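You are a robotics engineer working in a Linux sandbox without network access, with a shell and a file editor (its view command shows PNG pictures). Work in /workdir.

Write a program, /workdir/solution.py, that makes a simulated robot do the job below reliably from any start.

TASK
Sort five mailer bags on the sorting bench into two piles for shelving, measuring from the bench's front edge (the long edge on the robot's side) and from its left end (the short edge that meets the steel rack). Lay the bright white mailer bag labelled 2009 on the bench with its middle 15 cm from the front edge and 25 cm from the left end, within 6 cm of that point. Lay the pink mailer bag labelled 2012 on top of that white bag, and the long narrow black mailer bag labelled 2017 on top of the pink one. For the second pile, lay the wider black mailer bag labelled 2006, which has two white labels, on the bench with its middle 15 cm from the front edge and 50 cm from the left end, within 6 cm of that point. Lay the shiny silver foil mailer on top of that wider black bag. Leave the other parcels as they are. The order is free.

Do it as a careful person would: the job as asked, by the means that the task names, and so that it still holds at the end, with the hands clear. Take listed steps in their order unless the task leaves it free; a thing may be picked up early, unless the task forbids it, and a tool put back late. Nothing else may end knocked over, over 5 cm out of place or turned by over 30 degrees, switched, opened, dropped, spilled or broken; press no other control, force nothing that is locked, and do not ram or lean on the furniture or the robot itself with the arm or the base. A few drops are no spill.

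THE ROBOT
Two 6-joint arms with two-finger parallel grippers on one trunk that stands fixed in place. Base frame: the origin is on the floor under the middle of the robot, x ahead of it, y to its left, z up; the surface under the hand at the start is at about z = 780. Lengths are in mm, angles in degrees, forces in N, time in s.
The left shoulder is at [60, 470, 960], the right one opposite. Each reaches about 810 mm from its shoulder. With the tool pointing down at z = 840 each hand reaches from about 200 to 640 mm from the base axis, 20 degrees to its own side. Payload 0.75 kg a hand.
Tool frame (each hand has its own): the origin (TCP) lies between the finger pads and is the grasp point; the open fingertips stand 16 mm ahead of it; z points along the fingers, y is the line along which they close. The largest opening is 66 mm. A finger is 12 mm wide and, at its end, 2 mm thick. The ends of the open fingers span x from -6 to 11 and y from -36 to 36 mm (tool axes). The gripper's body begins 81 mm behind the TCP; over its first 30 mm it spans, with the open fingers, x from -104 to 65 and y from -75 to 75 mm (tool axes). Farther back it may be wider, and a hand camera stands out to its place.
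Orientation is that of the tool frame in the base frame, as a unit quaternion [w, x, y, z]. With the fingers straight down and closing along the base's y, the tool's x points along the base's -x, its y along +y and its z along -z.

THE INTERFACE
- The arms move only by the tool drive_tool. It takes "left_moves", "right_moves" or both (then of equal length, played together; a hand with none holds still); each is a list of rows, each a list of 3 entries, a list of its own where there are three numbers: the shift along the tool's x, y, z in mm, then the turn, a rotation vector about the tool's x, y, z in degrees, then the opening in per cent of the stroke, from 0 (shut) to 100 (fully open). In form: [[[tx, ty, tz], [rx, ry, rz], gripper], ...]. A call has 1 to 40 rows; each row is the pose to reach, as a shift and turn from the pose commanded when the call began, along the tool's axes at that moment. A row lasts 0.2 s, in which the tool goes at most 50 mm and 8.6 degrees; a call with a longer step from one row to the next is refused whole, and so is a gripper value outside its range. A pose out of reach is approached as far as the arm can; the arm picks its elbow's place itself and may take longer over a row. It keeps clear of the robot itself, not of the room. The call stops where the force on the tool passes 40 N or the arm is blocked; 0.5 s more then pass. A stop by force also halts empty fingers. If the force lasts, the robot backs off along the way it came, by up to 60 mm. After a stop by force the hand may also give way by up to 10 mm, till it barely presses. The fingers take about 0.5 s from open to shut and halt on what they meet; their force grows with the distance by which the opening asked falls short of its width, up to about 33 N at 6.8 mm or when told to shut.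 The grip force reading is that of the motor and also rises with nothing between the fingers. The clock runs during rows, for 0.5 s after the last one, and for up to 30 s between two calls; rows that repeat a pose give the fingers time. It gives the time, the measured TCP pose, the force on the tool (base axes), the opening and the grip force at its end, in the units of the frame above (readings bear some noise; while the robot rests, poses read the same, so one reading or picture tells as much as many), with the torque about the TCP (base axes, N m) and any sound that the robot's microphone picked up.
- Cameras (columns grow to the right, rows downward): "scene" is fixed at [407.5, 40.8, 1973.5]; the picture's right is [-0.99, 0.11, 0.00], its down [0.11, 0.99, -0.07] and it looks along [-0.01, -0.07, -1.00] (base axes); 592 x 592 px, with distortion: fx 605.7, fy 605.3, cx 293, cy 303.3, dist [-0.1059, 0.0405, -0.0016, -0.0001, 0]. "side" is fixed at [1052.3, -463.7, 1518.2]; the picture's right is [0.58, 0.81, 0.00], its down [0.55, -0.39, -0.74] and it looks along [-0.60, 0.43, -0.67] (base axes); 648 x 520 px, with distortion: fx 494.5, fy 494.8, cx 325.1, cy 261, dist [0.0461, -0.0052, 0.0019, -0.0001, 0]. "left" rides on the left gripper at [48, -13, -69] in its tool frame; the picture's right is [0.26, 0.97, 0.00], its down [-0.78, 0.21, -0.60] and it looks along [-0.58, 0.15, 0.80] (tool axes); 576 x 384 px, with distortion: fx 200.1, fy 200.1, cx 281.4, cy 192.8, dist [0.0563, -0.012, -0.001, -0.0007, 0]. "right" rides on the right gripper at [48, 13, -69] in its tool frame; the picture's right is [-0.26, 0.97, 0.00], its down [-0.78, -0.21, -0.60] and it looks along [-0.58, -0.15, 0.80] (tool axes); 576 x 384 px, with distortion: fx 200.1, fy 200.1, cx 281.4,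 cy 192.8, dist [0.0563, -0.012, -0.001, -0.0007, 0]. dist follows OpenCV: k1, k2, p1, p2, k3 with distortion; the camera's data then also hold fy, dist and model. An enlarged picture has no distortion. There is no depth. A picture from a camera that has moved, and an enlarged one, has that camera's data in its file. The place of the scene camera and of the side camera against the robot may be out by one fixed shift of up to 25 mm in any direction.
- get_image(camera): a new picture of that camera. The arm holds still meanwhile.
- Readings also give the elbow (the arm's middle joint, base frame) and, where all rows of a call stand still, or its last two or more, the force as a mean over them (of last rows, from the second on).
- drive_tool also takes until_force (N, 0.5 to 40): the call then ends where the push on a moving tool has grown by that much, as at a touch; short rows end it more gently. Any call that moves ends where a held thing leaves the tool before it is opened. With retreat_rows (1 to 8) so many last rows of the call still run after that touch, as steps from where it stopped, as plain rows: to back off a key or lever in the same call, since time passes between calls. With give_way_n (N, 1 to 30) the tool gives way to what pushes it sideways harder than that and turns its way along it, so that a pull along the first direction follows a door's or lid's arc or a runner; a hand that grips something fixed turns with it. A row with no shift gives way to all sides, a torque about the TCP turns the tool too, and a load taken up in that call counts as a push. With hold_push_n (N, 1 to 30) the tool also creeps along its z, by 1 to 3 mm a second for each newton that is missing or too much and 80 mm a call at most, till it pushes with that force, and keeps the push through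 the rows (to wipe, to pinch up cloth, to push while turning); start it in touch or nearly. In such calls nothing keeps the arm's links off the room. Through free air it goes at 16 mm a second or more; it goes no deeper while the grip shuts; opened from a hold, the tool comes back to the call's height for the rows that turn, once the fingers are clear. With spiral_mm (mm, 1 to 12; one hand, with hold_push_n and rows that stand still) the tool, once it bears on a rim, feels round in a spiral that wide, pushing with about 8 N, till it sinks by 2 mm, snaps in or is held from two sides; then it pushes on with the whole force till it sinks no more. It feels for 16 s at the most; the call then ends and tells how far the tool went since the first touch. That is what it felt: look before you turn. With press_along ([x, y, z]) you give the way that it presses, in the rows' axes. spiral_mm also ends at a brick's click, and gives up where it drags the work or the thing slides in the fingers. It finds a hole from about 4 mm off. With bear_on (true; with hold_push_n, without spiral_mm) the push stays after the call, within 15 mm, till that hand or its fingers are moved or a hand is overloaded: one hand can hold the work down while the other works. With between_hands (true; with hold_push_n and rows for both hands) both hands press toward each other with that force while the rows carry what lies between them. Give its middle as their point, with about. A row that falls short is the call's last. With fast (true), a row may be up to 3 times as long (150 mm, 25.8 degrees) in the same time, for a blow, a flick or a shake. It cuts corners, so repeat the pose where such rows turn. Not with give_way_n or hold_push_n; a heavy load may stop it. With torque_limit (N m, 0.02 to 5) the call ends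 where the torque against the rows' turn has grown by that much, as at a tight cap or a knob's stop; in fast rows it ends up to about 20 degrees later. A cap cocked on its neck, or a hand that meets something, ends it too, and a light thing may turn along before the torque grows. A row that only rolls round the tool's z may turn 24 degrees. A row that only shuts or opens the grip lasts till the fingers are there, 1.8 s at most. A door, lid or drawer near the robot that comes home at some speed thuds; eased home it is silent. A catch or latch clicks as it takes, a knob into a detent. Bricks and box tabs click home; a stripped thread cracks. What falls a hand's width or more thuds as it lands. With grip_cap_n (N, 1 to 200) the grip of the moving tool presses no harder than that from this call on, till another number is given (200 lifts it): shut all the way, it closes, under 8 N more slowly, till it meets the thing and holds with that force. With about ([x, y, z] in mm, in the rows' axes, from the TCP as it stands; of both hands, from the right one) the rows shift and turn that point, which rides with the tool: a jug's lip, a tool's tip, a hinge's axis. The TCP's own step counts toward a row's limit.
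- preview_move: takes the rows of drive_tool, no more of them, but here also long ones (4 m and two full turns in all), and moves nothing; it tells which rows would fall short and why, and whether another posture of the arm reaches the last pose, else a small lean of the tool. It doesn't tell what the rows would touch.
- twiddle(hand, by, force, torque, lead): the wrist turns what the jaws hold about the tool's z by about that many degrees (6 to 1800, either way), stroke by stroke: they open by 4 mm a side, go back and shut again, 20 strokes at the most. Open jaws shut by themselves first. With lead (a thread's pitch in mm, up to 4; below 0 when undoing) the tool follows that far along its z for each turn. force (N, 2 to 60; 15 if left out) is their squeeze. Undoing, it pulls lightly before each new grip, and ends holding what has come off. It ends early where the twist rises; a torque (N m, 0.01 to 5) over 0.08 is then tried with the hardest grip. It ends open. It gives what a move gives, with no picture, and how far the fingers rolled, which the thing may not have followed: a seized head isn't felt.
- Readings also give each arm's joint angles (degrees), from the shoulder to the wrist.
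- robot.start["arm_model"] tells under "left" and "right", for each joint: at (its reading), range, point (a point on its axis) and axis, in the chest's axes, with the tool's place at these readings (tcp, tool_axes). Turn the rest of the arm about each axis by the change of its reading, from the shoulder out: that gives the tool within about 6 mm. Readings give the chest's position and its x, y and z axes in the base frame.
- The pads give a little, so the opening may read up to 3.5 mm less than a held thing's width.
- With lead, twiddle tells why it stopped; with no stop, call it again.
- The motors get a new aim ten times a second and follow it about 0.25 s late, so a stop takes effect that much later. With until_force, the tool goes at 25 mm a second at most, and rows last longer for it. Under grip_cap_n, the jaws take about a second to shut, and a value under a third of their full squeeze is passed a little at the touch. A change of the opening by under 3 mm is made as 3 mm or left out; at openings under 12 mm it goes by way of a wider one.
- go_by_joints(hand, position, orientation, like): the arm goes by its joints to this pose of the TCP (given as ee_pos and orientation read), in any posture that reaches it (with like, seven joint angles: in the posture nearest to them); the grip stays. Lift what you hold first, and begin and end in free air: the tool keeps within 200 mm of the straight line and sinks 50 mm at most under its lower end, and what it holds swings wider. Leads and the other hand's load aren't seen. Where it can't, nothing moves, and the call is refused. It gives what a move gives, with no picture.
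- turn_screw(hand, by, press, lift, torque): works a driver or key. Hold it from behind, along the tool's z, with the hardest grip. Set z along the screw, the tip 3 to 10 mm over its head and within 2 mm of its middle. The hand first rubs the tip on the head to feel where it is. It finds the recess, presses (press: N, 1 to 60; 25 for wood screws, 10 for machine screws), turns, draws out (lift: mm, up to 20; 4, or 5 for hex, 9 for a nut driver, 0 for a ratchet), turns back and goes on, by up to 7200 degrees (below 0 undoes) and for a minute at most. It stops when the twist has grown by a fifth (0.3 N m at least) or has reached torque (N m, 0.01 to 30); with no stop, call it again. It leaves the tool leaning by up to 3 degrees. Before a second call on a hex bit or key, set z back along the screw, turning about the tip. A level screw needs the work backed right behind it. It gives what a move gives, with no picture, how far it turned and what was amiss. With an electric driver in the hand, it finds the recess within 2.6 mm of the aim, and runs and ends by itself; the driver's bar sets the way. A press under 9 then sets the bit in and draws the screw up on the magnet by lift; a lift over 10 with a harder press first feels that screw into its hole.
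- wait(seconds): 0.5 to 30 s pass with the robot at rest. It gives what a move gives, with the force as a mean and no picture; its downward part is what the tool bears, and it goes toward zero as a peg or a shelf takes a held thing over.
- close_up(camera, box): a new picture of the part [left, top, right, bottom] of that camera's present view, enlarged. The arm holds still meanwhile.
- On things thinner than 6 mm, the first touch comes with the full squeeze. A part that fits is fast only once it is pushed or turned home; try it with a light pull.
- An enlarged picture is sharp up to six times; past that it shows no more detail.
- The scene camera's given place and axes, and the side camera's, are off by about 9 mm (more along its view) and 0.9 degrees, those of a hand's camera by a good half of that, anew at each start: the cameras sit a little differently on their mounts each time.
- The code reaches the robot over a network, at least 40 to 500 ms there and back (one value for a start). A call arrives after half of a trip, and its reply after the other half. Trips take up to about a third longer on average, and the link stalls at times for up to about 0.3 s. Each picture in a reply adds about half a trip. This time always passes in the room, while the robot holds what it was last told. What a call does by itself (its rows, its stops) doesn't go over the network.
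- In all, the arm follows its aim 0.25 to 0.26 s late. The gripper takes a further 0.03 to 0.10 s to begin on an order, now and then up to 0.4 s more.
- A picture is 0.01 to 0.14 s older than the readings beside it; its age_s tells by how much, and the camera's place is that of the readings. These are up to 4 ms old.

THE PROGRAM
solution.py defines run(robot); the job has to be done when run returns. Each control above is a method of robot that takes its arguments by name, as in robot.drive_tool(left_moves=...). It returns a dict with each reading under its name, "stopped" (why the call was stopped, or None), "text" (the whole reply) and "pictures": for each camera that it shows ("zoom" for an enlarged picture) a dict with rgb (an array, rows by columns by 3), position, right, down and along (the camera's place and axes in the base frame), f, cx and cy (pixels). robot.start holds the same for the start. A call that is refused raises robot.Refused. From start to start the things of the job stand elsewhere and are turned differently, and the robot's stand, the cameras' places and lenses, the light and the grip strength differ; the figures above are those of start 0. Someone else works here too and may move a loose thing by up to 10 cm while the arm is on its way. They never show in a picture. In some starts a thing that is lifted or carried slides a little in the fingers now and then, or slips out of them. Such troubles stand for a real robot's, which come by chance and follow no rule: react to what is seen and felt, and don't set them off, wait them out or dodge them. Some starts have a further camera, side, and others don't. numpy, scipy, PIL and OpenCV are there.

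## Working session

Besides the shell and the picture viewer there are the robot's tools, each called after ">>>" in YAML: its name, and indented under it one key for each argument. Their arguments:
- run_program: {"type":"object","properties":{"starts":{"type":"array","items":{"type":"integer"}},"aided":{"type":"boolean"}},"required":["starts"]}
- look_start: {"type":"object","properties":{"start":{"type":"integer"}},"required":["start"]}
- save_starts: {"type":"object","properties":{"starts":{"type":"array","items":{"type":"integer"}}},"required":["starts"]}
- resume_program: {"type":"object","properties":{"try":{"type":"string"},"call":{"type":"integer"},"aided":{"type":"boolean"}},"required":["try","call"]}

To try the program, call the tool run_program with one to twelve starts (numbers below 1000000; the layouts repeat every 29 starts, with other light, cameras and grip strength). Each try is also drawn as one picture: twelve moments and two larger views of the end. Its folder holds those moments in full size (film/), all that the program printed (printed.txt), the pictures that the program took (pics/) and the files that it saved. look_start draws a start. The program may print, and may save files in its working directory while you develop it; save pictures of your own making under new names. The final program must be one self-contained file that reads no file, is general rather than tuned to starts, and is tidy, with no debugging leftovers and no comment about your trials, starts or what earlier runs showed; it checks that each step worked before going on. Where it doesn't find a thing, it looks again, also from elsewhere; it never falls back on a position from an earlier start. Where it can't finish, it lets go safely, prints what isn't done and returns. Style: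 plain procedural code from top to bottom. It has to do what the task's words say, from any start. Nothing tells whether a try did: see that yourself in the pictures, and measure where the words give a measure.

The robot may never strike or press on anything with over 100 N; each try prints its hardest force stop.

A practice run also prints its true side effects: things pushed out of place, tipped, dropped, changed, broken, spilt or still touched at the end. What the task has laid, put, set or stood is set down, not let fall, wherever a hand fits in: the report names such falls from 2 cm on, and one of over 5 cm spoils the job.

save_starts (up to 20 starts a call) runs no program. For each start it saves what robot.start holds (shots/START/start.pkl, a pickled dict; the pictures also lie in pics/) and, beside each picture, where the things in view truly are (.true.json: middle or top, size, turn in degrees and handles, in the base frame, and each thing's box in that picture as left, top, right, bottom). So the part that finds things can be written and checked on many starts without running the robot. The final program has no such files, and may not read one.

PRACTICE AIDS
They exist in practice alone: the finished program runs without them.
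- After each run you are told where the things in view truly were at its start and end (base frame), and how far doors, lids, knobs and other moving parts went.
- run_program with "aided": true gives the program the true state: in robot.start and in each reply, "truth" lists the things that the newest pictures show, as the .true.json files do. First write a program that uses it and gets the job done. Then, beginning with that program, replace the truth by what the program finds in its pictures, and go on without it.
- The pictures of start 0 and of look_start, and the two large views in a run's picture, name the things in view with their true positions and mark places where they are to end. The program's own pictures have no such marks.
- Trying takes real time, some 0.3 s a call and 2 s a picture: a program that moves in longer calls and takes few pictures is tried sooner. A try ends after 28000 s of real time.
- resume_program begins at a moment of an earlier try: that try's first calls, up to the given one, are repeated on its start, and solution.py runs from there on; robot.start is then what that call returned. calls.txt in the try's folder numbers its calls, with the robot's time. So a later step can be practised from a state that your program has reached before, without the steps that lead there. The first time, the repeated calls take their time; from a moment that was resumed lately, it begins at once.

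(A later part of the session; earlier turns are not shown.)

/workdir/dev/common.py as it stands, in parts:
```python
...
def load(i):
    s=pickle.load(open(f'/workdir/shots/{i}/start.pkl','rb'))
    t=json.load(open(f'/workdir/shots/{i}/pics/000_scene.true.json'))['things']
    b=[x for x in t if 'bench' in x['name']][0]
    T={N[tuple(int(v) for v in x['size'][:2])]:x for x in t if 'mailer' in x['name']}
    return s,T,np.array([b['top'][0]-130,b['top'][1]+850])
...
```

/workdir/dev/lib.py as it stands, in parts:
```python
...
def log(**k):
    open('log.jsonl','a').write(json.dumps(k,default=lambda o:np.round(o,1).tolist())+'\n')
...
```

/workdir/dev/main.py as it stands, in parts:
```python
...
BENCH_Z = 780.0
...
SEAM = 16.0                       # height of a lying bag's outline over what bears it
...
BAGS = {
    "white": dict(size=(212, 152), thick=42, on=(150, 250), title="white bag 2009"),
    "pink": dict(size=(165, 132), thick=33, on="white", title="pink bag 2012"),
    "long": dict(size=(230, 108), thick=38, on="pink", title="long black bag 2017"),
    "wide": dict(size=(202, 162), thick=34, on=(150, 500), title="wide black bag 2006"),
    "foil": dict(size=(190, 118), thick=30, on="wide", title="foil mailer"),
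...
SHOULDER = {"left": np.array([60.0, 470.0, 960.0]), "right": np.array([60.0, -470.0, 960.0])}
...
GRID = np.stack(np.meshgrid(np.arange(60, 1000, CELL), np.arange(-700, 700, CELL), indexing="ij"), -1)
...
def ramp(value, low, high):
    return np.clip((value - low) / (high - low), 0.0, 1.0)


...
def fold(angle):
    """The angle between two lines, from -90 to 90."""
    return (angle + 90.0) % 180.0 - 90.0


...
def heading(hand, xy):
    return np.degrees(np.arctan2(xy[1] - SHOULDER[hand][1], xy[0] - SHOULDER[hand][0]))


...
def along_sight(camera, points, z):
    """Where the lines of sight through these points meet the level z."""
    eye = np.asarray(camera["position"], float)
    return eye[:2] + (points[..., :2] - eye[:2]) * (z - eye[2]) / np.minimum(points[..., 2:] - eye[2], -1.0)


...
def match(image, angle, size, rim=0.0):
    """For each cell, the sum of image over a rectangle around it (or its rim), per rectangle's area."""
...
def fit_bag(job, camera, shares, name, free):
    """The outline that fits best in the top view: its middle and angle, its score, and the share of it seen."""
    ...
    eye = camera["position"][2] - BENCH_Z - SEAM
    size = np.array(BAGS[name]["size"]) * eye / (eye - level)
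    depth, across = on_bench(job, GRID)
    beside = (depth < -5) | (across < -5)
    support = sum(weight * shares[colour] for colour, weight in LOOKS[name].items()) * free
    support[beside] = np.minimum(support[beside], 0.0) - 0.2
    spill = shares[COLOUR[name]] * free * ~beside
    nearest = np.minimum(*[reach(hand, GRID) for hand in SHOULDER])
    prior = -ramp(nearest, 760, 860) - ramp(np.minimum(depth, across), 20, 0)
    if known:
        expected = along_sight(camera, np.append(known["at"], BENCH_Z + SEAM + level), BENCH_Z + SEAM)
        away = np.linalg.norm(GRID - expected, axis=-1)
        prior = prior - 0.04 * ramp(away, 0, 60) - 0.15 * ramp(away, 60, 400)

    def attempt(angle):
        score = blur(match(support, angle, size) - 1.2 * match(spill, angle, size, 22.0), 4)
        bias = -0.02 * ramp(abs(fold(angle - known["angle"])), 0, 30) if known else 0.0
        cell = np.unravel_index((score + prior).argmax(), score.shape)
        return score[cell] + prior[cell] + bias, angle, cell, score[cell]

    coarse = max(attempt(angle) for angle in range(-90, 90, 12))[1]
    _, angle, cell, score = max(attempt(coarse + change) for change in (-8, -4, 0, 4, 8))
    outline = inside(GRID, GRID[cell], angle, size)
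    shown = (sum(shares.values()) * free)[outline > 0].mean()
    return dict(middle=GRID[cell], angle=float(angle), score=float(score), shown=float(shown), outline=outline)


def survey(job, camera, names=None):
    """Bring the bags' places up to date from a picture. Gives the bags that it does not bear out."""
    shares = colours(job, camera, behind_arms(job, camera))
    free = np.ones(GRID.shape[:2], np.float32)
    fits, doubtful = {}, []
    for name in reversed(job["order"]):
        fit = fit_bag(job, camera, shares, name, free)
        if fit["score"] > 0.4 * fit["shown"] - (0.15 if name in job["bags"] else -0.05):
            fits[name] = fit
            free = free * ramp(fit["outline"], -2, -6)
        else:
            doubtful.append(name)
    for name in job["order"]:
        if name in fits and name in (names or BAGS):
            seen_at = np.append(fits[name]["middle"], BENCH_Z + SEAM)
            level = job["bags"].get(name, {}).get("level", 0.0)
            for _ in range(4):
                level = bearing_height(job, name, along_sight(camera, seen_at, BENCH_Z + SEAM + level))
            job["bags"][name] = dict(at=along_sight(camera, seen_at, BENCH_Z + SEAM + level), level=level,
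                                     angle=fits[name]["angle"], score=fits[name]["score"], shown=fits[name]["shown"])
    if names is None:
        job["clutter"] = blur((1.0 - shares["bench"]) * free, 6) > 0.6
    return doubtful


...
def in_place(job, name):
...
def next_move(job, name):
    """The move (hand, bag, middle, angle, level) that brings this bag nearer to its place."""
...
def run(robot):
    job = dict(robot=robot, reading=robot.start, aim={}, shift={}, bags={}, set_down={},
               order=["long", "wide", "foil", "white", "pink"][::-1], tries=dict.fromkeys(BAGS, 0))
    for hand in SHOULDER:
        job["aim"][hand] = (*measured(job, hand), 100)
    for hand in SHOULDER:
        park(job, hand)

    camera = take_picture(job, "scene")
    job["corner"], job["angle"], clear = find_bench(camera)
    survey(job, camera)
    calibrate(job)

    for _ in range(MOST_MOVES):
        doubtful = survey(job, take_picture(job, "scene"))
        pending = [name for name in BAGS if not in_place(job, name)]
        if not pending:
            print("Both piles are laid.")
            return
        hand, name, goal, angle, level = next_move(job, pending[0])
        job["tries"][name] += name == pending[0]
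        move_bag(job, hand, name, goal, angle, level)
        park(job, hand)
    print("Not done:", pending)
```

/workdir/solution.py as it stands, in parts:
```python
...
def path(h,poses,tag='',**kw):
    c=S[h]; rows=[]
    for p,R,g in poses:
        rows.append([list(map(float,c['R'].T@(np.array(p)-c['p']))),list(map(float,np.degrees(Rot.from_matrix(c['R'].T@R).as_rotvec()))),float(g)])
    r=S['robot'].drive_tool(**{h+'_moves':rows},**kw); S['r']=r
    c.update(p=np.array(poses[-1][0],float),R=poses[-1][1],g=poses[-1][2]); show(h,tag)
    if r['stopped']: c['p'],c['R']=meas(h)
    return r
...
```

```bash
cd /workdir; python3 - <<'E'
s=open('dev/main.py').read()
s=s.replace('''    prior = -ramp(nearest, 760, 860) - ramp(np.minimum(depth, across), 20, 0)
    if known:
        expected = along_sight(camera, np.append(known["at"], BENCH_Z + SEAM + level), BENCH_Z + SEAM)
        away = np.linalg.norm(GRID - expected, axis=-1)
        prior = prior - 0.04 * ramp(away, 0, 60) - 0.15 * ramp(away, 60, 400)
''','''    prior = -ramp(nearest, 760, 860) - ramp(np.minimum(depth, across), 20, 0)
    away = np.inf
    if known:
        expected = along_sight(camera, np.append(known["at"], BENCH_Z + SEAM + level), BENCH_Z + SEAM)
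        away = np.linalg.norm(GRID - expected, axis=-1)
        prior -= 0.04 * ramp(away, 0, 60) + 0.15 * ramp(away, 60, 400)
    if name == "wide":
        # Its two labels tell it from other dark things.
        labels = match(shares["white"] + shares["label"], 0, (130, 130))
        prior -= 0.6 * ramp(labels, 0.2, 0.05) * ramp(away, 60, 150)
''')
s=s.replace('''    for name in reversed(job["order"]):
        fit = fit_bag(job, camera, shares, name, free)
''','''    for name in reversed(job["order"]):
        if names and name not in names:
            continue
        fit = fit_bag(job, camera, shares, name, free)
''')
s=s.replace("if name in fits and name in (names or BAGS):","if name in fits:")
s=s.replace('["long", "wide", "foil", "white", "pink"][::-1]','list(BAGS)')
open('dev/main.py','w').write(s)
E
sed -i 's/order=\["long", "wide", "foil", "white", "pink"\]\[::-1\]/order=list(M.BAGS)/' dev/tv.py
cat > dev/wrap.py <<'E'


# ======== dev wrapper ========
import json as _json, time as _time
_NAMES={(174,230):'white',(160,187):'pink',(235,117):'long',(176,217):'wide',(200,120):'foil'}
_D=dict(pos={},tt={},moves=[],job=None)
def _log(**k):
    open('log.jsonl','a').write(_json.dumps(k,default=lambda o:np.round(np.asarray(o,float),2).tolist())+'\n')
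def _track(r):
    if 'truth' not in r: return
    from scipy.optimize import linear_sum_assignment as lsa
    ts=[t for t in r['truth'] if 'mailer' in t['name']]
    for t in r['truth']:
        if 'bench' in t['name'] and 'top' in t: _D['c0']=np.array([t['top'][0]-130,t['top'][1]+850])
    rest=[]; got=set()
    for t in ts:
        n=_NAMES.get(tuple(int(v) for v in t['size'][:2])) if 'size' in t else None
        if n: _D['pos'][n]=np.array(t['centre'],float); _D['tt'][n]=t; got.add(n)
        elif 'size' not in t: rest.append(t)
    names=[n for n in BAGS if n not in got and n in _D['pos']]
    if rest and names:
        C=np.array([[np.linalg.norm(np.array(t['centre'])-_D['pos'][n])*0.01*(0.1 if n==_D.get('cur') else 1)+(1000 if ('foil' in t['name'])!=(n=='foil') else 0) for t in rest] for n in names])
        if len(rest)==len(names):
            for n,t in zip(names,rest): _D['pos'][n]=np.array(t['centre'],float); _D['tt'][n]=t
        else:
            for i,j in zip(*lsa(C)):
                if C[i,j]<900: _D['pos'][names[i]]=np.array(rest[j]['centre'],float); _D['tt'][names[i]]=rest[j]
class _Spy:
    def __init__(s,r): s.r=r; s.start=r.start; s.Refused=r.Refused; s.n=0
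    def __getattr__(s,k):
        f=getattr(s.r,k)
        def g(**kw):
            s.n+=1
            o=f(**kw); _track(o); _D['t']=o.get('time',_D.get('t'))
            if k=='drive_tool':
                h='left' if 'left_moves' in kw else 'right'; rows=kw[h+'_moves']
                _log(ev='drive',n=s.n,t=o['time'],h=h,rows=len(rows),g=rows[-1][2],p=o[h+'_ee_pos'],F=o[h+'_contact_force'],op=o[h+'_opening'],j=o[h+'_joint angles'],stop=o['stopped'],
                     bag=_D['tt'].get(_D.get('cur')))
            return o
        return g
_survey=survey
def survey(job,camera,*a,**k):
    _D['job']=job; d=_survey(job,camera,*a,**k)
    _log(ev='survey',n=job['robot'].n,t=_D.get('t'),args=[x if isinstance(x,(list,str)) else None for x in a],doubt=d,bags=job['bags'],order=job['order'],corner=job['corner'],angle=job['angle'],shift=job['shift'],true=_D['pos'],c0=_D.get('c0'),
         aim={h:[job['reading'][h+'_ee_pos'],job['reading'][h+'_orientation'],job['reading'][h+'_elbow']] for h in SHOULDER})
    return d
_plan_move=plan_move
def plan_move(*a,**k):
    p=_plan_move(*a,**k); _log(ev='plan',hand=a[1],name=a[2],goal=a[3],angle=a[4],level=a[5],plan=p); return p
_move_bag=move_bag
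def move_bag(job,hand,name,*a,**k):
    _D['cur']=name; ok=_move_bag(job,hand,name,*a,**k); _D['moves'].append(name+hand[0].upper()+('' if ok else '!')); _log(ev='moved',name=name,ok=bool(ok)); return ok
_fo=fingertip_offset
def fingertip_offset(job,hand,spot):
    o=_fo(job,hand,spot); _log(ev='cal',hand=hand,spot=spot,offset=o); return o
_run=run
def run(robot):
    _track(robot.start); t0=_time.time()
    _run(_Spy(robot))
    o=' '.join(_D['moves'])+f" | real {_time.time()-t0:.0f}"
    if 'c0' in _D and len(_D['pos'])==5:
        P=_D['pos']; c0=_D['c0']
        for n,b in BAGS.items():
            g=P[b['on']][:2] if b['on'] in BAGS else c0+[b['on'][0],-b['on'][1]]
            o+=f" {n[:2]} {np.linalg.norm(P[n][:2]-g):.0f}/z{P[n][2]-780:.0f}"
    print(o)
E
cat > dev/mk2.sh <<'E'
#!/bin/bash
cat /workdir/dev/main.py /workdir/dev/wrap.py "$@" > /workdir/solution.py
E
chmod +x dev/mk2.sh; dev/mk2.sh
cat > dev/tp.py <<'E'
import sys,time; sys.path.insert(0,'/workdir/dev')
from common import load,np
import main as M
DIM={'white':83,'pink':103,'long':0,'wide':87,'foil':0}
for i in map(int,sys.argv[1:]):
    s,T,c0=load(i)
    job=dict(reading=s,bags={n:dict(at=np.array(T[n]['centre'][:2]),angle=M.fold(T[n]['yaw']+DIM[n]),level=0.) for n in M.BAGS},order=list(M.BAGS),corner=c0,angle=0.,set_down={},tries=dict.fromkeys(M.BAGS,0),clutter=(M.GRID[...,1]<-400)&(M.GRID[...,0]>480)|(M.GRID[...,0]>750))
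    o=f'{i} '; t0=time.time()
    for k in range(10):
        pending=[n for n in M.BAGS if not M.in_place(job,n)]
        if not pending: break
        hand,name,goal,angle,level=M.next_move(job,pending[0]); p=M.plan_move(job,hand,name,goal,angle,level)
        if p is None: o+=f'{name} NOPLAN'; break
        b=job['bags'][name]
        o+=f"{name[:2]}{hand[0].upper()} l{p['lean']} y{p['yaw']-M.heading(hand,b['at']):.0f} s{p['spin']:.0f} o{np.linalg.norm(p['pinch']-b['at']):.0f}"+(f" {goal.round()}" if name=='long' and level==0 else '')+' | '
        job['bags'][name]=dict(at=goal,angle=b['angle']+p['spin'],level=level); job['set_down'][name]=True
        job['order']=[x for x in job['order'] if x!=name]+[name]
    print(o,f'{time.time()-t0:.1f}')
E
python3 dev/tp.py $(seq 0 28)
```

```text
0 whL l6 y0 s7 o0 | piL l27 y0 s-13 o12 | loR l33 y0 s0 o0 [417.   2.] | loL l3 y0 s-1 o0 | wiR l0 y0 s3 o0 | foR l0 y0 s100 o0 |  1.3
1 whL l15 y0 s7 o0 | piR l36 y0 s-5 o0 | loR l24 y0 s-1 o0 | wiR l0 y0 s3 o0 | foR l0 y0 s90 o0 |  1.0
2 whL l0 y10 s4 o0 | piL l12 y0 s-13 o0 | loR l18 y0 s0 o0 [423.   5.] | loL l3 y0 s-5 o0 | wiR l0 y0 s3 o0 | foR l0 y0 s84 o0 |  1.1
3 whL l3 y0 s7 o0 | piL l33 y-10 s-22 o0 | loR l21 y0 s0 o0 [417.   2.] | loL l3 y0 s0 o0 | wiR l0 y0 s3 o0 | foR l0 y0 s96 o0 |  0.9
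4 whL l3 y0 s7 o0 | piL l30 y-10 s-13 o0 | loR l21 y0 s0 o0 [417.   2.] | loL l3 y0 s0 o0 | wiR l0 y0 s3 o0 | foR l6 y0 s93 o0 |  1.2
5 whL l6 y0 s2 o0 | piL l36 y0 s77 o0 | loR l21 y0 s0 o0 [417.   2.] | loL l3 y0 s0 o0 | wiR l0 y0 s4 o0 | foR l0 y0 s0 o0 |  0.9
6 whL l0 y0 s-6 o0 | piL l33 y0 s76 o12 | loR l36 y0 s0 o0 [417.   2.] | loL l3 y0 s0 o0 | wiR l0 y0 s3 o0 | foR l3 y0 s92 o0 |  1.3
7 whL l0 y0 s0 o0 | piL l12 y0 s72 o0 | loR l18 y0 s0 o0 [423.   5.] | loL l3 y0 s0 o0 | wiR l0 y0 s3 o0 | foR l0 y0 s95 o0 |  0.7
8 whL l0 y20 s-2 o0 | piL l33 y10 s0 o12 | loR l27 y0 s0 o0 [381. -25.] | loL l3 y0 s0 o0 | wiR l0 y0 s1 o0 | foR l0 y0 s90 o0 |  1.4
9 whL l6 y0 s4 o0 | piL l30 y-10 s-13 o25 | loR l21 y0 s0 o0 [417.   2.] | loL l3 y0 s0 o0 | wiR l0 y0 s3 o0 | foR l3 y0 s-69 o0 |  1.3
10 whL l3 y0 s7 o0 | piL l27 y0 s-13 o12 | loR l21 y0 s0 o0 [417.   2.] | loL l3 y0 s0 o0 | wiR l0 y0 s-1 o0 | foR l0 y0 s90 o0 |  1.5
11 whL l3 y0 s6 o0 | piL l30 y-10 s-15 o12 | loR l30 y0 s0 o25 [393. -16.] | loL l3 y0 s-11 o0 | wiR l0 y0 s7 o0 | foR l0 y0 s90 o0 |  1.2
12 whL l0 y0 s10 o0 | piL l27 y0 s-13 o12 | loR l12 y0 s0 o0 [414.  -1.] | loL l3 y0 s-4 o0 | wiR l0 y0 s3 o0 | foR l0 y0 s90 o0 |  1.6
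13 whL l3 y0 s7 o0 | piL l27 y0 s-10 o0 | loR l18 y0 s0 o0 [405.  -7.] | loL l3 y0 s5 o0 | wiR l0 y0 s3 o0 | foR l0 y0 s90 o0 |  1.0
14 whL l0 y0 s-2 o0 | piL l12 y0 s-6 o0 | loR l18 y0 s0 o0 [423.   5.] | loL l3 y0 s-6 o0 | wiR l0 y0 s3 o0 | foR l0 y0 s90 o0 |  1.3
15 whL l3 y0 s7 o0 | piL l27 y0 s-13 o12 | loR l30 y0 s0 o0 [411.  -4.] | loL l3 y0 s-6 o0 | wiR l0 y0 s3 o0 | foR l0 y0 s90 o0 |  1.2
16 whL l0 y0 s7 o0 | piL l21 y0 s-13 o0 | loR l12 y0 s0 o0 [414.  -1.] | loL l3 y0 s-8 o0 | wiR l0 y0 s3 o0 | foR l0 y0 s89 o0 |  1.3
17 whL l3 y10 s8 o0 | piL l27 y0 s-13 o12 | loR l30 y0 s0 o0 [414.  -1.] | loL l3 y0 s-3 o0 | wiR l0 y0 s3 o0 | foR l0 y0 s90 o0 |  1.1
18 whL l0 y0 s11 o0 | piL l12 y0 s-13 o0 | loR l18 y0 s0 o0 [423.   5.] | loL l3 y0 s0 o0 | wiR l0 y0 s3 o0 | foR l3 y0 s92 o0 |  1.3
19 whL l0 y20 s3 o13 | piL l30 y0 s-90 o0 | loR l33 y0 s0 o0 [411.  -4.] | loL l3 y0 s4 o0 | wiR l0 y0 s3 o0 | foR l0 y0 s90 o0 |  1.0
20 whL l6 y20 s5 o10 | piL l21 y0 s79 o0 | loR l30 y0 s0 o0 [417.   2.] | loL l3 y0 s-1 o0 | wiR l0 y0 s5 o0 | foR l6 y0 s89 o0 |  1.6
21 whL l0 y10 s1 o0 | piL l27 y0 s-13 o12 | loR l18 y0 s0 o0 [414.  -1.] | loL l3 y0 s-3 o0 | wiR l0 y0 s8 o0 | foR l3 y0 s-10 o0 |  1.0
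22 whL l6 y0 s7 o0 | piL l27 y0 s-13 o12 | loR l30 y0 s0 o0 [381. -25.] | loL l3 y0 s14 o0 | wiR l0 y0 s3 o0 | foR l0 y0 s83 o0 |  1.5
23 whL l3 y0 s7 o0 | piL l36 y-10 s-24 o0 | loR l21 y0 s0 o0 [417.   2.] | loL l3 y0 s0 o0 | wiR l0 y0 s3 o0 | foR l0 y0 s90 o0 |  1.1
24 whL l0 y10 s16 o5 | piL l12 y0 s-13 o0 | loR l27 y0 s0 o0 [423.   5.] | loL l3 y0 s6 o0 | wiR l0 y0 s10 o0 | foR l0 y0 s85 o0 |  1.2
25 whL l3 y0 s4 o0 | piL l27 y0 s-13 o12 | loR l18 y0 s0 o0 [402. -10.] | loL l3 y0 s6 o0 | wiR l0 y0 s3 o0 | foR l0 y0 s90 o0 |  1.0
26 whL l0 y0 s16 o0 | piL l27 y0 s-13 o12 | loR l21 y0 s0 o0 [417.   2.] | loL l3 y0 s0 o0 | wiR l0 y0 s-4 o0 | foR l9 y0 s85 o0 |  1.3
27 whL l3 y0 s7 o0 | piL l27 y0 s-13 o12 | loR l21 y0 s0 o0 [417.   2.] | loL l3 y0 s0 o0 | wiR l0 y0 s3 o0 | foR l3 y0 s82 o0 |  0.8
28 whL l0 y0 s7 o0 | piL l18 y0 s86 o0 | loR l30 y0 s0 o0 [423.   5.] | loL l3 y0 s0 o0 | wiR l0 y0 s-9 o0 | foR l12 y0 s91 o0 |  1.0
```

>>> run_program:
  starts: [0,1,3,5,19,24,28,8]
  aided: true

```text
start 0: the program ran to its end; ended at 198 s after 76 calls; force stops 0; side effects: none; picture: runs/010_start0/film.png
truly, at the start (base frame, mm): mailer bag middle [625.0, 263.0, 807.0], turned 90.0 degrees; sorting bench front top [365.0, -450.0, 780.0], turned -90.0 degrees; mailer bag middle [618.0, 68.0, 800.0], turned -90.0 degrees; mailer bag middle [665.0, -131.0, 805.0], turned -179.0 degrees; mailer bag middle [379.0, -301.0, 803.0], turned 0.0 degrees; foil mailer middle [599.0, -306.0, 799.0], turned -10.0 degrees; parcel box middle [740.0, 680.0, 1179.0], turned -92.0 degrees
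truly, at the end (base frame, mm): mailer bag middle [371.0, 152.0, 796.0]; sorting bench front top [365.0, -450.0, 780.0], turned -90.0 degrees; mailer bag middle [360.0, 164.0, 829.0]; mailer bag middle [358.0, 140.0, 855.0]; mailer bag middle [383.0, -105.0, 796.0]; foil mailer middle [384.0, -118.0, 826.0]; parcel box middle [610.0, -615.0, 810.0], turned -94.0 degrees; parcel box middle [600.0, -475.0, 815.0], turned -84.0 degrees
truly, parts that move: flat kitchen scale tare button slides from 0 (shut) to 2 (open) mm: -0 at the start, -0 to -0 on the way, -0 at the end
Both piles are laid.
whiteL pinkL longR longL! longL wideR foilR | real 518 wh 14/z16 pi 16/z49 lo 24/z75 wi 5/z16 fo 13/z46

start 1: the program ran to its end; ended at 562 s after 195 calls; force stops 0; side effects: mailer was dropped, not set down; mailer was dropped, not set down; mailer bag was let fall 9 cm into its place; foil mailer was let fall 7 cm into its place; picture: runs/010_start1/film.png
truly, at the start (base frame, mm): mailer bag middle [622.0, 178.0, 807.0], turned -90.0 degrees; sorting bench front top [365.0, -550.0, 780.0], turned -90.0 degrees; mailer bag middle [635.0, -69.0, 800.0], turned -98.0 degrees; mailer bag middle [683.0, -242.0, 805.0], turned 1.0 degrees; mailer bag middle [379.0, -401.0, 803.0], turned 0.0 degrees; foil mailer middle [601.0, -390.0, 799.0], turned 0.0 degrees; parcel box middle [600.0, -575.0, 815.0], turned -84.0 degrees; parcel box middle [740.0, 580.0, 1179.0], turned -92.0 degrees
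truly, at the end (base frame, mm): mailer bag middle [386.0, 78.0, 794.0]; sorting bench front top [365.0, -550.0, 780.0], turned -90.0 degrees; mailer bag middle [364.0, 43.0, 818.0]; mailer bag middle [424.0, -201.0, 813.0]; mailer bag middle [347.0, -198.0, 793.0]; foil mailer middle [567.0, -311.0, 793.0]; parcel box middle [600.0, -575.0, 815.0], turned -84.0 degrees; parcel box middle [610.0, -715.0, 810.0], turned -94.0 degrees
truly, parts that move: flat kitchen scale tare button slides from 0 (shut) to 2 (open) mm: -0 at the start, -0 to -0 on the way, -0 at the end
Not done: ['long', 'foil']
whiteL pinkR longR wideR foilR foilR wideR! longL longL wideR! wideR! wideR foilR foilR wideR! wideR foilR foilR wideR foilR foilR! foilR! | real 1708 wh 28/z14 pi 41/z38 lo 251/z33 wi 38/z13 fo 247/z13

start 3: the program ran to its end; ended at 216 s after 76 calls; force stops 0; side effects: none; picture: runs/010_start3/film.png
truly, at the start (base frame, mm): mailer bag middle [622.0, 278.0, 807.0], turned -90.0 degrees; sorting bench front top [365.0, -450.0, 780.0], turned -90.0 degrees; mailer bag middle [633.0, 82.0, 800.0], turned 99.0 degrees; mailer bag middle [616.0, -124.0, 805.0], turned 0.0 degrees; mailer bag middle [379.0, -301.0, 803.0], turned 0.0 degrees; foil mailer middle [602.0, -302.0, 799.0], turned 174.0 degrees; parcel box middle [600.0, -475.0, 815.0], turned -84.0 degrees; parcel box middle [740.0, 680.0, 1179.0], turned -92.0 degrees
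truly, at the end (base frame, mm): mailer bag middle [381.0, 148.0, 796.0]; sorting bench front top [365.0, -450.0, 780.0], turned -90.0 degrees; mailer bag middle [383.0, 149.0, 833.0]; mailer bag middle [374.0, 153.0, 862.0]; mailer bag middle [390.0, -118.0, 795.0]; foil mailer middle [382.0, -129.0, 826.0]; parcel box middle [610.0, -615.0, 810.0], turned -94.0 degrees; parcel box middle [600.0, -475.0, 815.0], turned -84.0 degrees
truly, parts that move: flat kitchen scale tare button slides from 0 (shut) to 2 (open) mm: -0 at the start, -0 to -0 on the way, -0 at the end
Both piles are laid.
whiteL pinkL longR longL wideR! wideR foilR | real 536 wh 4/z16 pi 2/z53 lo 10/z82 wi 19/z15 fo 14/z46

start 5: the program ran to its end; ended at 207 s after 76 calls; force stops 0; side effects: none; picture: runs/010_start5/film.png
truly, at the start (base frame, mm): mailer bag middle [620.0, 258.0, 807.0], turned -85.0 degrees; sorting bench front top [365.0, -450.0, 780.0], turned -90.0 degrees; mailer bag middle [613.0, 42.0, 800.0], turned 0.0 degrees; mailer bag middle [616.0, -124.0, 805.0], turned 0.0 degrees; mailer bag middle [370.0, -307.0, 803.0], turned 89.0 degrees; foil mailer middle [601.0, -290.0, 799.0], turned 0.0 degrees; parcel box middle [740.0, 680.0, 1179.0], turned -92.0 degrees
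truly, at the end (base frame, mm): mailer bag middle [374.0, 157.0, 796.0]; sorting bench front top [365.0, -450.0, 780.0], turned -90.0 degrees; mailer bag middle [376.0, 149.0, 832.0]; mailer bag middle [387.0, 153.0, 856.0]; mailer bag middle [389.0, -111.0, 795.0]; foil mailer middle [386.0, -108.0, 830.0]; parcel box middle [610.0, -615.0, 810.0], turned -94.0 degrees; parcel box middle [600.0, -475.0, 815.0], turned -84.0 degrees
truly, parts that move: flat kitchen scale tare button slides from 0 (shut) to 2 (open) mm: -0 at the start, -0 to -0 on the way, -0 at the end
Both piles are laid.
whiteL pinkL longR longL! longL wideR foilR | real 521 wh 13/z16 pi 8/z52 lo 12/z76 wi 12/z15 fo 4/z50

start 19: the program ran to its end; ended at 273 s after 92 calls; force stops 0; side effects: none; picture: runs/010_start19/film.png
truly, at the start (base frame, mm): mailer bag middle [618.0, 323.0, 807.0], turned -86.0 degrees; sorting bench front top [365.0, -450.0, 780.0], turned -90.0 degrees; mailer bag middle [630.0, 105.0, 800.0], turned -13.0 degrees; mailer bag middle [650.0, -108.0, 805.0], turned 176.0 degrees; mailer bag middle [379.0, -301.0, 803.0], turned 0.0 degrees; foil mailer middle [601.0, -290.0, 799.0], turned 0.0 degrees; parcel box middle [740.0, 680.0, 1179.0], turned -92.0 degrees
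truly, at the end (base frame, mm): mailer bag middle [370.0, 154.0, 795.0]; sorting bench front top [365.0, -450.0, 780.0], turned -90.0 degrees; mailer bag middle [358.0, 174.0, 834.0]; mailer bag middle [348.0, 154.0, 862.0]; mailer bag middle [390.0, -127.0, 795.0]; foil mailer middle [384.0, -140.0, 824.0]; parcel box middle [610.0, -615.0, 810.0], turned -94.0 degrees; parcel box middle [600.0, -475.0, 815.0], turned -84.0 degrees
truly, parts that move: flat kitchen scale tare button slides from 0 (shut) to 2 (open) mm: -0 at the start, -0 to -0 on the way, -0 at the end
Both piles are laid.
whiteL whiteL pinkL longR longL! longL! longL wideR foilR | real 679 wh 16/z15 pi 23/z54 lo 22/z82 wi 27/z15 fo 14/z44

start 24: the program ran to its end; ended at 597 s after 195 calls; force stops 12, the hardest at 40 N; side effects: none; picture: runs/010_start24/film.png
truly, at the start (base frame, mm): mailer bag middle [576.0, 367.0, 807.0], turned 81.0 degrees; sorting bench front top [315.0, -400.0, 780.0], turned -90.0 degrees; mailer bag middle [568.0, 118.0, 800.0], turned -90.0 degrees; mailer bag middle [592.0, -67.0, 805.0], turned 174.0 degrees; mailer bag middle [331.0, -198.0, 803.0], turned -7.0 degrees; foil mailer middle [585.0, -222.0, 799.0], turned -175.0 degrees; parcel box middle [550.0, -425.0, 815.0], turned -84.0 degrees
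truly, at the end (base frame, mm): mailer bag middle [506.0, 203.0, 795.0]; sorting bench front top [315.0, -400.0, 780.0], turned -90.0 degrees; mailer bag middle [540.0, 195.0, 825.0]; mailer bag middle [592.0, -67.0, 805.0], turned 174.0 degrees; mailer bag middle [331.0, -198.0, 803.0], turned -7.0 degrees; foil mailer middle [585.0, -222.0, 799.0], turned -175.0 degrees; parcel box middle [560.0, -565.0, 810.0], turned -94.0 degrees; parcel box middle [550.0, -425.0, 815.0], turned -84.0 degrees
Not done: ['white', 'pink', 'long', 'wide', 'foil']
whiteL! whiteL pinkL pinkL whiteL! whiteL! whiteL! whiteL pinkL pinkL whiteL! whiteL! whiteL! whiteL! whiteL! whiteL! whiteL! whiteL! whiteL! whiteL! whiteL! whiteL! | real 1393 wh 171/z15 pi 35/z45 lo 267/z25 wi 148/z23 fo 255/z19

start 28: the program ran to its end; ended at 213 s after 76 calls; force stops 0; side effects: none; picture: runs/010_start28/film.png
truly, at the start (base frame, mm): mailer bag middle [622.0, 328.0, 807.0], turned -90.0 degrees; sorting bench front top [365.0, -400.0, 780.0], turned -90.0 degrees; mailer bag middle [604.0, 123.0, 800.0], turned 171.0 degrees; mailer bag middle [616.0, -74.0, 805.0], turned 0.0 degrees; mailer bag middle [376.0, -208.0, 803.0], turned 12.0 degrees; foil mailer middle [633.0, -229.0, 799.0], turned -1.0 degrees
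truly, at the end (base frame, mm): mailer bag middle [387.0, 200.0, 795.0]; sorting bench front top [365.0, -400.0, 780.0], turned -90.0 degrees; mailer bag middle [403.0, 188.0, 825.0]; mailer bag middle [389.0, 188.0, 852.0]; mailer bag middle [385.0, -84.0, 796.0]; foil mailer middle [378.0, -82.0, 828.0]; parcel box middle [610.0, -565.0, 810.0], turned -94.0 degrees
truly, parts that move: flat kitchen scale tare button slides from 0 (shut) to 2 (open) mm: -0 at the start, -0 to -0 on the way, -0 at the end
Both piles are laid.
whiteL pinkL longR longL! longL wideR foilR | real 557 wh 2/z15 pi 20/z45 lo 14/z72 wi 34/z16 fo 7/z48

start 8: the program ran to its end; ended at 602 s after 195 calls; force stops 1, the hardest at 40 N; side effects: mailer bag was let fall 3 cm into its place; picture: runs/010_start8/film.png
truly, at the start (base frame, mm): mailer bag middle [592.0, 309.0, 807.0], turned 99.0 degrees; sorting bench front top [365.0, -450.0, 780.0], turned -90.0 degrees; mailer bag middle [631.0, 58.0, 800.0], turned -87.0 degrees; mailer bag middle [643.0, -129.0, 805.0], turned -164.0 degrees; mailer bag middle [391.0, -300.0, 803.0], turned -178.0 degrees; foil mailer middle [601.0, -290.0, 799.0], turned 0.0 degrees; parcel box middle [600.0, -475.0, 815.0], turned -84.0 degrees; parcel box middle [740.0, 680.0, 1179.0], turned -92.0 degrees
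truly, at the end (base frame, mm): mailer bag middle [379.0, 148.0, 796.0]; sorting bench front top [365.0, -450.0, 780.0], turned -90.0 degrees; mailer bag middle [366.0, 156.0, 827.0]; mailer bag middle [337.0, 141.0, 850.0]; mailer bag middle [386.0, -112.0, 795.0]; foil mailer middle [630.0, -320.0, 796.0]; parcel box middle [610.0, -615.0, 810.0], turned -94.0 degrees; parcel box middle [600.0, -475.0, 815.0], turned -84.0 degrees
truly, parts that move: flat kitchen scale tare button slides from 0 (shut) to 2 (open) mm: -0 at the start, -0 to -0 on the way, -0 at the end
Not done: ['wide', 'foil']
whiteL pinkL! pinkL pinkL longR longL! longL wideR! wideR! wideR foilR foilR wideR! wideR foilR foilR longL! longL! longL! longL wideR! wideR | real 1646 wh 6/z16 pi 15/z47 lo 33/z70 wi 12/z15 fo 321/z16
```

```bash
cd /workdir; cat > dev/lg.py <<'E'
import sys,json,numpy as np
d=sys.argv[1]; a=int(sys.argv[2]) if len(sys.argv)>2 else 0; b=int(sys.argv[3]) if len(sys.argv)>3 else 999
mode=sys.argv[4] if len(sys.argv)>4 else 'sp'
R=lambda v:','.join(f'{x:.0f}' for x in v)
n=0
for l in open(d+'/log.jsonl'):
    e=json.loads(l); n=e.get('n',n)
    if not a<=n<=b: continue
    if e['ev']=='cal': print('cal',e['hand'],e['spot'],e['offset'])
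    if e['ev']=='survey' and 's' in mode:
        o=f"{n} t{e['t']:.0f} "
        for k,v in e['bags'].items():
            if e['args'] and e['args'][0] and k not in e['args'][0]: continue
            t=e['true'].get(k)
            o+=f"{k[:2]}{'?' if k in e['doubt'] else ''} {R(v['at'])} a{v['angle']:.0f} l{v['level']:.0f} "+(f"e{R(np.array(v['at'])-t[:2])} z{t[2]-780:.0f} " if t else '')+f"{v.get('score',0):.2f}/{v.get('shown',0):.1f}|"
        print(o)
    if e['ev']=='plan' and 'p' in mode:
        p=e['plan']; print('  PLAN',e['hand'],e['name'],R(e['goal']),f"lv{e['level']:.0f}",p and f"pinch {R(p['pinch'])} yaw {p['yaw']:.0f} lean {p['lean']} spin {p['spin']:.0f}")
    if e['ev']=='drive' and ('d' in mode or e['stop']):
        t=e.get('bag'); print(f"     {n} t{e['t']} {e['h'][0]} rows{e['rows']} g{e['g']:.0f} p{R(e['p'])} F{R(e['F'])} op{e['op']} j{R(e['j'][4:])}",(f"bag {R(t['centre'])}" if t else ''),(e['stop'] or '')[:70])
E
python3 dev/lg.py runs/010_start1 0 75; echo; python3 dev/lg.py runs/010_start24 0 60; echo; python3 dev/lg.py runs/010_start8 0 110
```

```text
5 t6 wh 609,191 a-6 l0 e-13,13 z27 0.74/1.0|pi 633,-55 a6 l0 e-2,14 z20 0.73/1.0|lo 684,-226 a6 l0 e1,16 z25 0.79/1.0|wi 381,-400 a-94 l0 e2,1 z23 0.65/1.0|fo 603,-385 a-2 l0 e2,5 z19 0.79/1.0|
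cal left [408.0, 68.0] [0.15, -11.15]
cal right [429.0, -70.0] [2.13, -0.74]
20 t36 wh 612,185 a-6 l0 e-10,7 z27 0.74/1.0|pi 633,-61 a6 l0 e-2,8 z20 0.73/1.0|lo 684,-232 a6 l0 e1,10 z25 0.79/1.0|wi 381,-406 a-94 l0 e2,-5 z23 0.64/1.0|fo 606,-391 a-2 l0 e5,-1 z19 0.78/1.0|
  PLAN left white 379,50 lv0 pinch 612,185 yaw -27 lean 12 spin 8
22 t41 wh 612,185 a-6 l0 e-10,7 z27 0.61/0.8|
28 t58 wh 378,59 a-6 l0 e-10,-2 z16 0.67/1.0|pi 633,-61 a6 l0 e-2,8 z20 0.73/1.0|lo 684,-232 a6 l0 e1,10 z25 0.79/1.0|wi 381,-406 a-94 l0 e2,-5 z23 0.65/1.0|fo 606,-391 a-2 l0 e5,-1 z19 0.78/1.0|
  PLAN right pink 378,59 lv42 pinch 623,-68 yaw 36 lean 33 spin -12
30 t65 pi 633,-61 a6 l0 e-2,8 z20 0.68/0.9|
36 t83 wh 378,59 a-6 l0 e-9,-2 z15 0.07/0.2|pi 372,50 a-2 l42 e-5,4 z54 0.67/1.0|lo 684,-232 a6 l0 e1,10 z25 0.79/1.0|wi 381,-406 a-94 l0 e2,-5 z23 0.65/1.0|fo 606,-391 a-2 l0 e5,-1 z19 0.79/1.0|
  PLAN right long 372,50 lv75 pinch 684,-232 yaw 21 lean 27 spin -8
38 t89 lo 687,-229 a2 l0 e4,13 z25 0.76/1.0|
44 t108 wh 378,56 a-6 l0 e-9,-6 z15 -0.00/0.1|pi 372,47 a-2 l42 e-4,1 z49 0.10/0.2|lo 353,27 a2 l75 e-11,2 z76 0.70/1.0|wi 381,-406 a-94 l0 e2,-5 z23 0.65/1.0|fo 606,-391 a-2 l0 e5,-1 z19 0.78/1.0|
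  PLAN right wide 385,-200 lv0 pinch 381,-406 yaw 11 lean 0 spin 6
46 t112 wi 384,-403 a-94 l0 e5,-2 z23 0.55/0.9|
52 t129 wh 378,56 a-6 l0 e-9,-6 z15 -0.01/0.1|pi 372,47 a-2 l42 e-4,1 z49 0.10/0.2|lo 353,27 a2 l75 e-11,2 z76 0.70/1.0|wi 375,-211 a62 l0 e-1,-3 z15 0.63/1.0|fo 606,-391 a-2 l0 e5,-1 z19 0.77/1.0|
  PLAN right foil 375,-211 lv34 pinch 606,-391 yaw 8 lean 0 spin 64
54 t134 fo 603,-391 a-2 l0 e2,-1 z19 0.78/1.0|
60 t155 wh 375,56 a-6 l0 e-12,-6 z15 0.02/0.1|pi 372,47 a-2 l42 e-4,1 z49 0.03/0.1|lo 348,24 a2 l75 e-16,-1 z76 0.15/0.2|wi 384,19 a10 l113 e8,228 z15 0.35/1.0|fo 369,-232 a70 l0 e1,-11 z45 0.78/1.0|
  PLAN right foil 369,-412 lv0 pinch 369,-232 yaw 38 lean 0 spin 0
62 t160 fo 369,-232 a70 l0 e1,-11 z45 0.83/1.0|
68 t177 wh 375,56 a-6 l0 e-12,-6 z15 -0.02/0.0|pi 372,47 a-2 l42 e-4,1 z49 -0.00/0.0|lo? 348,24 a2 l75 e-16,-1 z76 0.15/0.2|wi 365,43 a-6 l113 e-10,250 z13 0.46/1.0|fo 369,-412 a66 l0 e3,-7 z15 0.75/1.0|
  PLAN right wide 385,-200 lv0 pinch 365,43 yaw 59 lean 9 spin 8
70 t183 wi 365,43 a-6 l113 e-10,250 z13 0.38/0.9|
     72 t192.3 r rows21 g0 p364,-72,960 F0,-0,-0 op0.0 j2,75,-10 bag 375,-207,793 stopped in row 11 (right hand): the held thing left the tool; the comm

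5 t9 wh 579,362 a-18 l0 e3,-5 z27 0.69/1.0|pi 573,119 a14 l0 e5,1 z20 0.74/1.0|lo 591,-70 a-2 l0 e-1,-3 z25 0.74/1.0|wi 336,-199 a78 l0 e5,-1 z23 0.56/1.0|fo 591,-223 a2 l0 e6,-1 z19 0.70/1.0|
cal left [384.0, 71.0] [-8.86, -6.64]
cal right [375.0, 11.0] [0.95, -4.74]
20 t43 wh 573,356 a-18 l0 e-3,-11 z27 0.70/1.0|pi 567,113 a14 l0 e-1,-5 z20 0.74/1.0|lo 588,-76 a-2 l0 e-4,-9 z25 0.74/1.0|wi 333,-205 a78 l0 e2,-7 z23 0.56/1.0|fo 588,-229 a2 l0 e3,-7 z19 0.70/1.0|
  PLAN left white 339,183 lv0 pinch 573,345 yaw -3 lean 0 spin 18
22 t48 wh 573,356 a-18 l0 e-3,-11 z27 0.68/1.0|
     24 t58.1 l rows21 g0 p519,310,876 F-7,2,-1 op0.0 j0,73,20 bag 539,356,797 stopped in row 10 (left hand): the held thing left the tool; the comma
28 t65 wh 534,347 a-6 l0 e-4,-9 z17 0.68/1.0|pi 567,113 a14 l0 e-1,-5 z20 0.74/1.0|lo 588,-76 a-2 l0 e-4,-9 z25 0.74/1.0|wi 333,-205 a78 l0 e2,-7 z23 0.56/1.0|fo 588,-229 a2 l0 e3,-7 z19 0.69/1.0|
  PLAN left white 339,183 lv0 pinch 534,345 yaw 5 lean 0 spin 6
30 t70 wh 534,347 a-6 l0 e-4,-9 z17 0.65/1.0|
36 t89 wh 330,179 a6 l0 e0,-11 z17 0.55/1.0|pi 567,113 a14 l0 e-1,-5 z20 0.74/1.0|lo 588,-76 a-2 l0 e-4,-9 z25 0.74/1.0|wi 333,-205 a78 l0 e2,-7 z23 0.56/1.0|fo 588,-229 a2 l0 e3,-7 z19 0.69/1.0|
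  PLAN left pink 330,179 lv42 pinch 567,113 yaw -35 lean 12 spin -8
38 t95 pi 567,113 a14 l0 e-1,-5 z20 0.76/1.0|
44 t114 wh 753,149 a-74 l0 e416,-49 z16 0.39/1.0|pi 348,221 a-14 l0 e-7,-4 z54 0.62/1.0|lo 588,-76 a-2 l0 e-4,-9 z25 0.74/1.0|wi 333,-205 a78 l0 e2,-7 z23 0.56/1.0|fo 588,-229 a2 l0 e3,-7 z19 0.70/1.0|
  PLAN left pink 534,266 lv0 pinch 348,221 yaw -41 lean 0 spin 0
46 t120 pi 348,221 a-14 l0 e-7,-4 z54 0.70/1.0|
52 t138 wh 753,149 a-74 l0 e414,-48 z16 0.38/1.0|pi 528,260 a-22 l0 e-3,-10 z17 0.64/1.0|lo 588,-76 a-2 l0 e-4,-9 z25 0.74/1.0|wi 333,-205 a78 l0 e2,-7 z23 0.56/1.0|fo 588,-229 a2 l0 e3,-7 z19 0.70/1.0|
  PLAN left white 348,2 lv0 pinch 689,178 yaw -25 lean 33 spin -106
54 t146 wh 753,149 a-74 l0 e414,-48 z16 0.41/1.0|
     55 t150.7 l rows12 g100 p691,179,803 F11,-5,2 op65.6 j-0,42,0 bag 339,197,796 stopped in row 12 (left hand): the force on the tool passed its limit 
60 t168 wh 336,185 a10 l0 e-3,-12 z16 0.54/1.0|pi 528,260 a-22 l0 e-3,-10 z17 0.64/1.0|lo 588,-76 a-2 l0 e-4,-9 z25 0.74/1.0|wi 333,-205 a78 l0 e2,-7 z23 0.56/1.0|fo 588,-229 a2 l0 e3,-7 z19 0.69/1.0|
  PLAN left white 339,183 lv0 pinch 336,185 yaw -46 lean 0 spin -10

5 t8 wh 597,308 a-2 l0 e5,-1 z27 0.72/1.0|pi 636,59 a18 l0 e5,1 z20 0.76/1.0|lo 642,-136 a18 l0 e-1,-7 z25 0.76/1.0|wi 390,-304 a-94 l0 e-1,-4 z23 0.53/1.0|fo 603,-298 a-2 l0 e2,-8 z19 0.77/1.0|
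cal left [429.0, 71.0] [6.09, 4.26]
cal right [426.0, -70.0] [-5.88, 1.38]
20 t40 wh 597,311 a-2 l0 e5,2 z27 0.72/1.0|pi 636,62 a18 l0 e5,4 z20 0.76/1.0|lo 642,-133 a18 l0 e-1,-4 z25 0.76/1.0|wi 390,-301 a-94 l0 e-1,-1 z23 0.53/1.0|fo 603,-295 a-2 l0 e2,-5 z19 0.77/1.0|
  PLAN left white 390,148 lv0 pinch 597,309 yaw 4 lean 0 spin 2
22 t45 wh 597,308 a-2 l0 e5,-1 z27 0.69/1.0|
28 t63 wh 384,146 a-2 l0 e3,2 z18 0.60/1.0|pi 636,62 a18 l0 e5,4 z20 0.76/1.0|lo 642,-133 a18 l0 e-1,-4 z25 0.76/1.0|wi 390,-301 a-94 l0 e-1,-1 z23 0.53/1.0|fo 603,-295 a-2 l0 e2,-5 z19 0.77/1.0|
  PLAN left pink 384,146 lv42 pinch 616,76 yaw -45 lean 30 spin -20
30 t70 pi 636,62 a18 l0 e5,4 z20 0.77/1.0|
     31 t75.0 l rows12 g100 p616,76,799 F9,-5,2 op65.6 j8,45,-15 bag 607,-1,795 stopped in row 12 (left hand): the force on the tool passed its limit 
36 t88 wh 384,146 a-2 l0 e3,2 z18 0.59/1.0|pi 615,17 a2 l0 e6,1 z14 0.77/1.0|lo 642,-133 a18 l0 e-1,-4 z25 0.76/1.0|wi 390,-301 a-94 l0 e-1,-1 z23 0.53/1.0|fo 603,-295 a-2 l0 e2,-5 z19 0.77/1.0|
  PLAN left pink 594,221 lv0 pinch 596,33 yaw -39 lean 33 spin 0
38 t95 pi 615,17 a2 l0 e6,1 z14 0.77/1.0|
44 t113 wh 384,146 a-2 l0 e3,2 z18 0.60/1.0|pi 588,233 a2 l0 e7,1 z15 0.66/1.0|lo 642,-133 a18 l0 e-1,-4 z25 0.76/1.0|wi 390,-301 a-94 l0 e-1,-1 z23 0.53/1.0|fo 603,-295 a-2 l0 e2,-5 z19 0.76/1.0|
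  PLAN left pink 384,146 lv42 pinch 588,233 yaw -24 lean 0 spin -4
46 t119 pi 588,233 a2 l0 e7,1 z15 0.65/1.0|
52 t137 wh 384,146 a-2 l0 e4,2 z17 0.06/0.2|pi 377,142 a-10 l42 e8,-6 z54 0.67/1.0|lo 642,-133 a18 l0 e-1,-4 z25 0.76/1.0|wi 390,-301 a-94 l0 e-1,-1 z23 0.53/1.0|fo 603,-295 a-2 l0 e2,-5 z19 0.77/1.0|
  PLAN right long 402,-10 lv0 pinch 642,-133 yaw 30 lean 27 spin -18
54 t144 lo 642,-133 a18 l0 e-1,-4 z25 0.70/0.8|
60 t163 wh 384,146 a-2 l0 e4,2 z17 0.05/0.2|pi 377,142 a-10 l42 e8,-6 z54 0.67/1.0|lo 396,-16 a6 l0 e-1,0 z17 0.71/1.0|wi 390,-301 a-94 l0 e-1,-1 z23 0.53/1.0|fo 603,-295 a-2 l0 e2,-5 z19 0.76/1.0|
  PLAN left long 377,142 lv75 pinch 396,-16 yaw -55 lean 3 spin -16
62 t170 lo 396,-16 a6 l0 e-1,0 z17 0.72/1.0|
     64 t179.7 l rows18 g0 p378,91,920 F-0,-2,1 op0.0 j1,76,-16 bag 371,45,811 stopped in row 13 (left hand): the held thing left the tool; the comma
68 t188 wh 384,143 a-2 l0 e4,-1 z17 0.03/0.2|pi 377,142 a-10 l42 e8,-6 z53 0.57/0.8|lo 364,49 a-18 l6 e-7,5 z31 0.73/1.0|wi 390,-301 a-94 l0 e-1,-1 z23 0.52/1.0|fo 603,-295 a-2 l0 e2,-5 z19 0.75/1.0|
  PLAN left long 377,142 lv75 pinch 364,49 yaw -54 lean 0 spin 8
70 t194 lo 361,49 a-18 l5 e-10,5 z31 0.74/1.0|
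76 t210 wh 381,146 a-6 l0 e2,-2 z17 0.01/0.1|pi 371,148 a-18 l42 e4,-8 z51 0.02/0.1|lo 372,142 a-6 l75 e-4,-3 z82 0.67/1.0|wi 390,-301 a-94 l0 e-1,-1 z23 0.53/1.0|fo 603,-295 a-2 l0 e2,-5 z19 0.75/1.0|
  PLAN right wide 390,-102 lv0 pinch 390,-301 yaw 27 lean 0 spin 4
78 t215 wi 390,-301 a-94 l0 e-1,-1 z23 0.53/1.0|
84 t234 wh 381,146 a-6 l0 e2,-2 z17 0.01/0.1|pi 371,148 a-18 l42 e4,-8 z51 0.02/0.1|lo 372,142 a-6 l75 e-4,-3 z82 0.67/1.0|wi 381,-115 a-58 l0 e1,1 z15 0.56/1.0|fo 603,-295 a-2 l0 e2,-5 z19 0.75/1.0|
  PLAN right wide 390,-102 lv0 pinch 381,-115 yaw 48 lean 0 spin -32
86 t241 wi 381,-115 a-58 l0 e1,1 z15 0.55/1.0|
     88 t251.1 r rows15 g0 p388,-104,824 F5,7,2 op0.0 j0,64,32 bag 387,-115,796 stopped in row 14 (right hand): the held thing left the tool; the comm
92 t259 wh 381,146 a-6 l0 e2,-2 z17 0.01/0.1|pi 371,148 a-18 l42 e4,-8 z51 0.02/0.1|lo 372,142 a-6 l75 e-4,-3 z82 0.67/1.0|wi 387,-115 a70 l0 e0,0 z15 0.54/1.0|fo 603,-295 a-2 l0 e2,-5 z19 0.75/1.0|
  PLAN right wide 390,-102 lv0 pinch 387,-115 yaw 47 lean 0 spin 20
94 t266 wi 387,-115 a70 l0 e0,0 z15 0.52/1.0|
100 t285 wh 381,146 a-6 l0 e2,-2 z17 0.01/0.1|pi 371,148 a-18 l42 e4,-8 z51 0.02/0.1|lo 372,142 a-6 l75 e-4,-3 z82 0.67/1.0|wi 384,-115 a-78 l0 e-1,1 z16 0.53/1.0|fo 603,-295 a-2 l0 e2,-5 z19 0.75/1.0|
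  PLAN right foil 384,-115 lv34 pinch 603,-295 yaw 18 lean 0 spin -76
102 t291 fo 603,-295 a-2 l0 e2,-5 z19 0.73/0.9|
108 t312 wh 381,143 a-2 l0 e2,-5 z17 -0.00/0.1|pi 365,148 a-22 l42 e-2,-8 z51 0.03/0.1|lo 375,140 a-6 l75 e-1,-5 z82 0.14/0.2|wi 353,114 a-10 l113 e-32,228 z15 0.36/1.0|fo 384,-121 a-74 l0 e-2,3 z47 0.78/1.0|
  PLAN right foil 453,-310 lv0 pinch 384,-121 yaw 47 lean 0 spin 0
110 t318 fo 384,-121 a-74 l0 e-2,3 z47 0.81/1.0|
```

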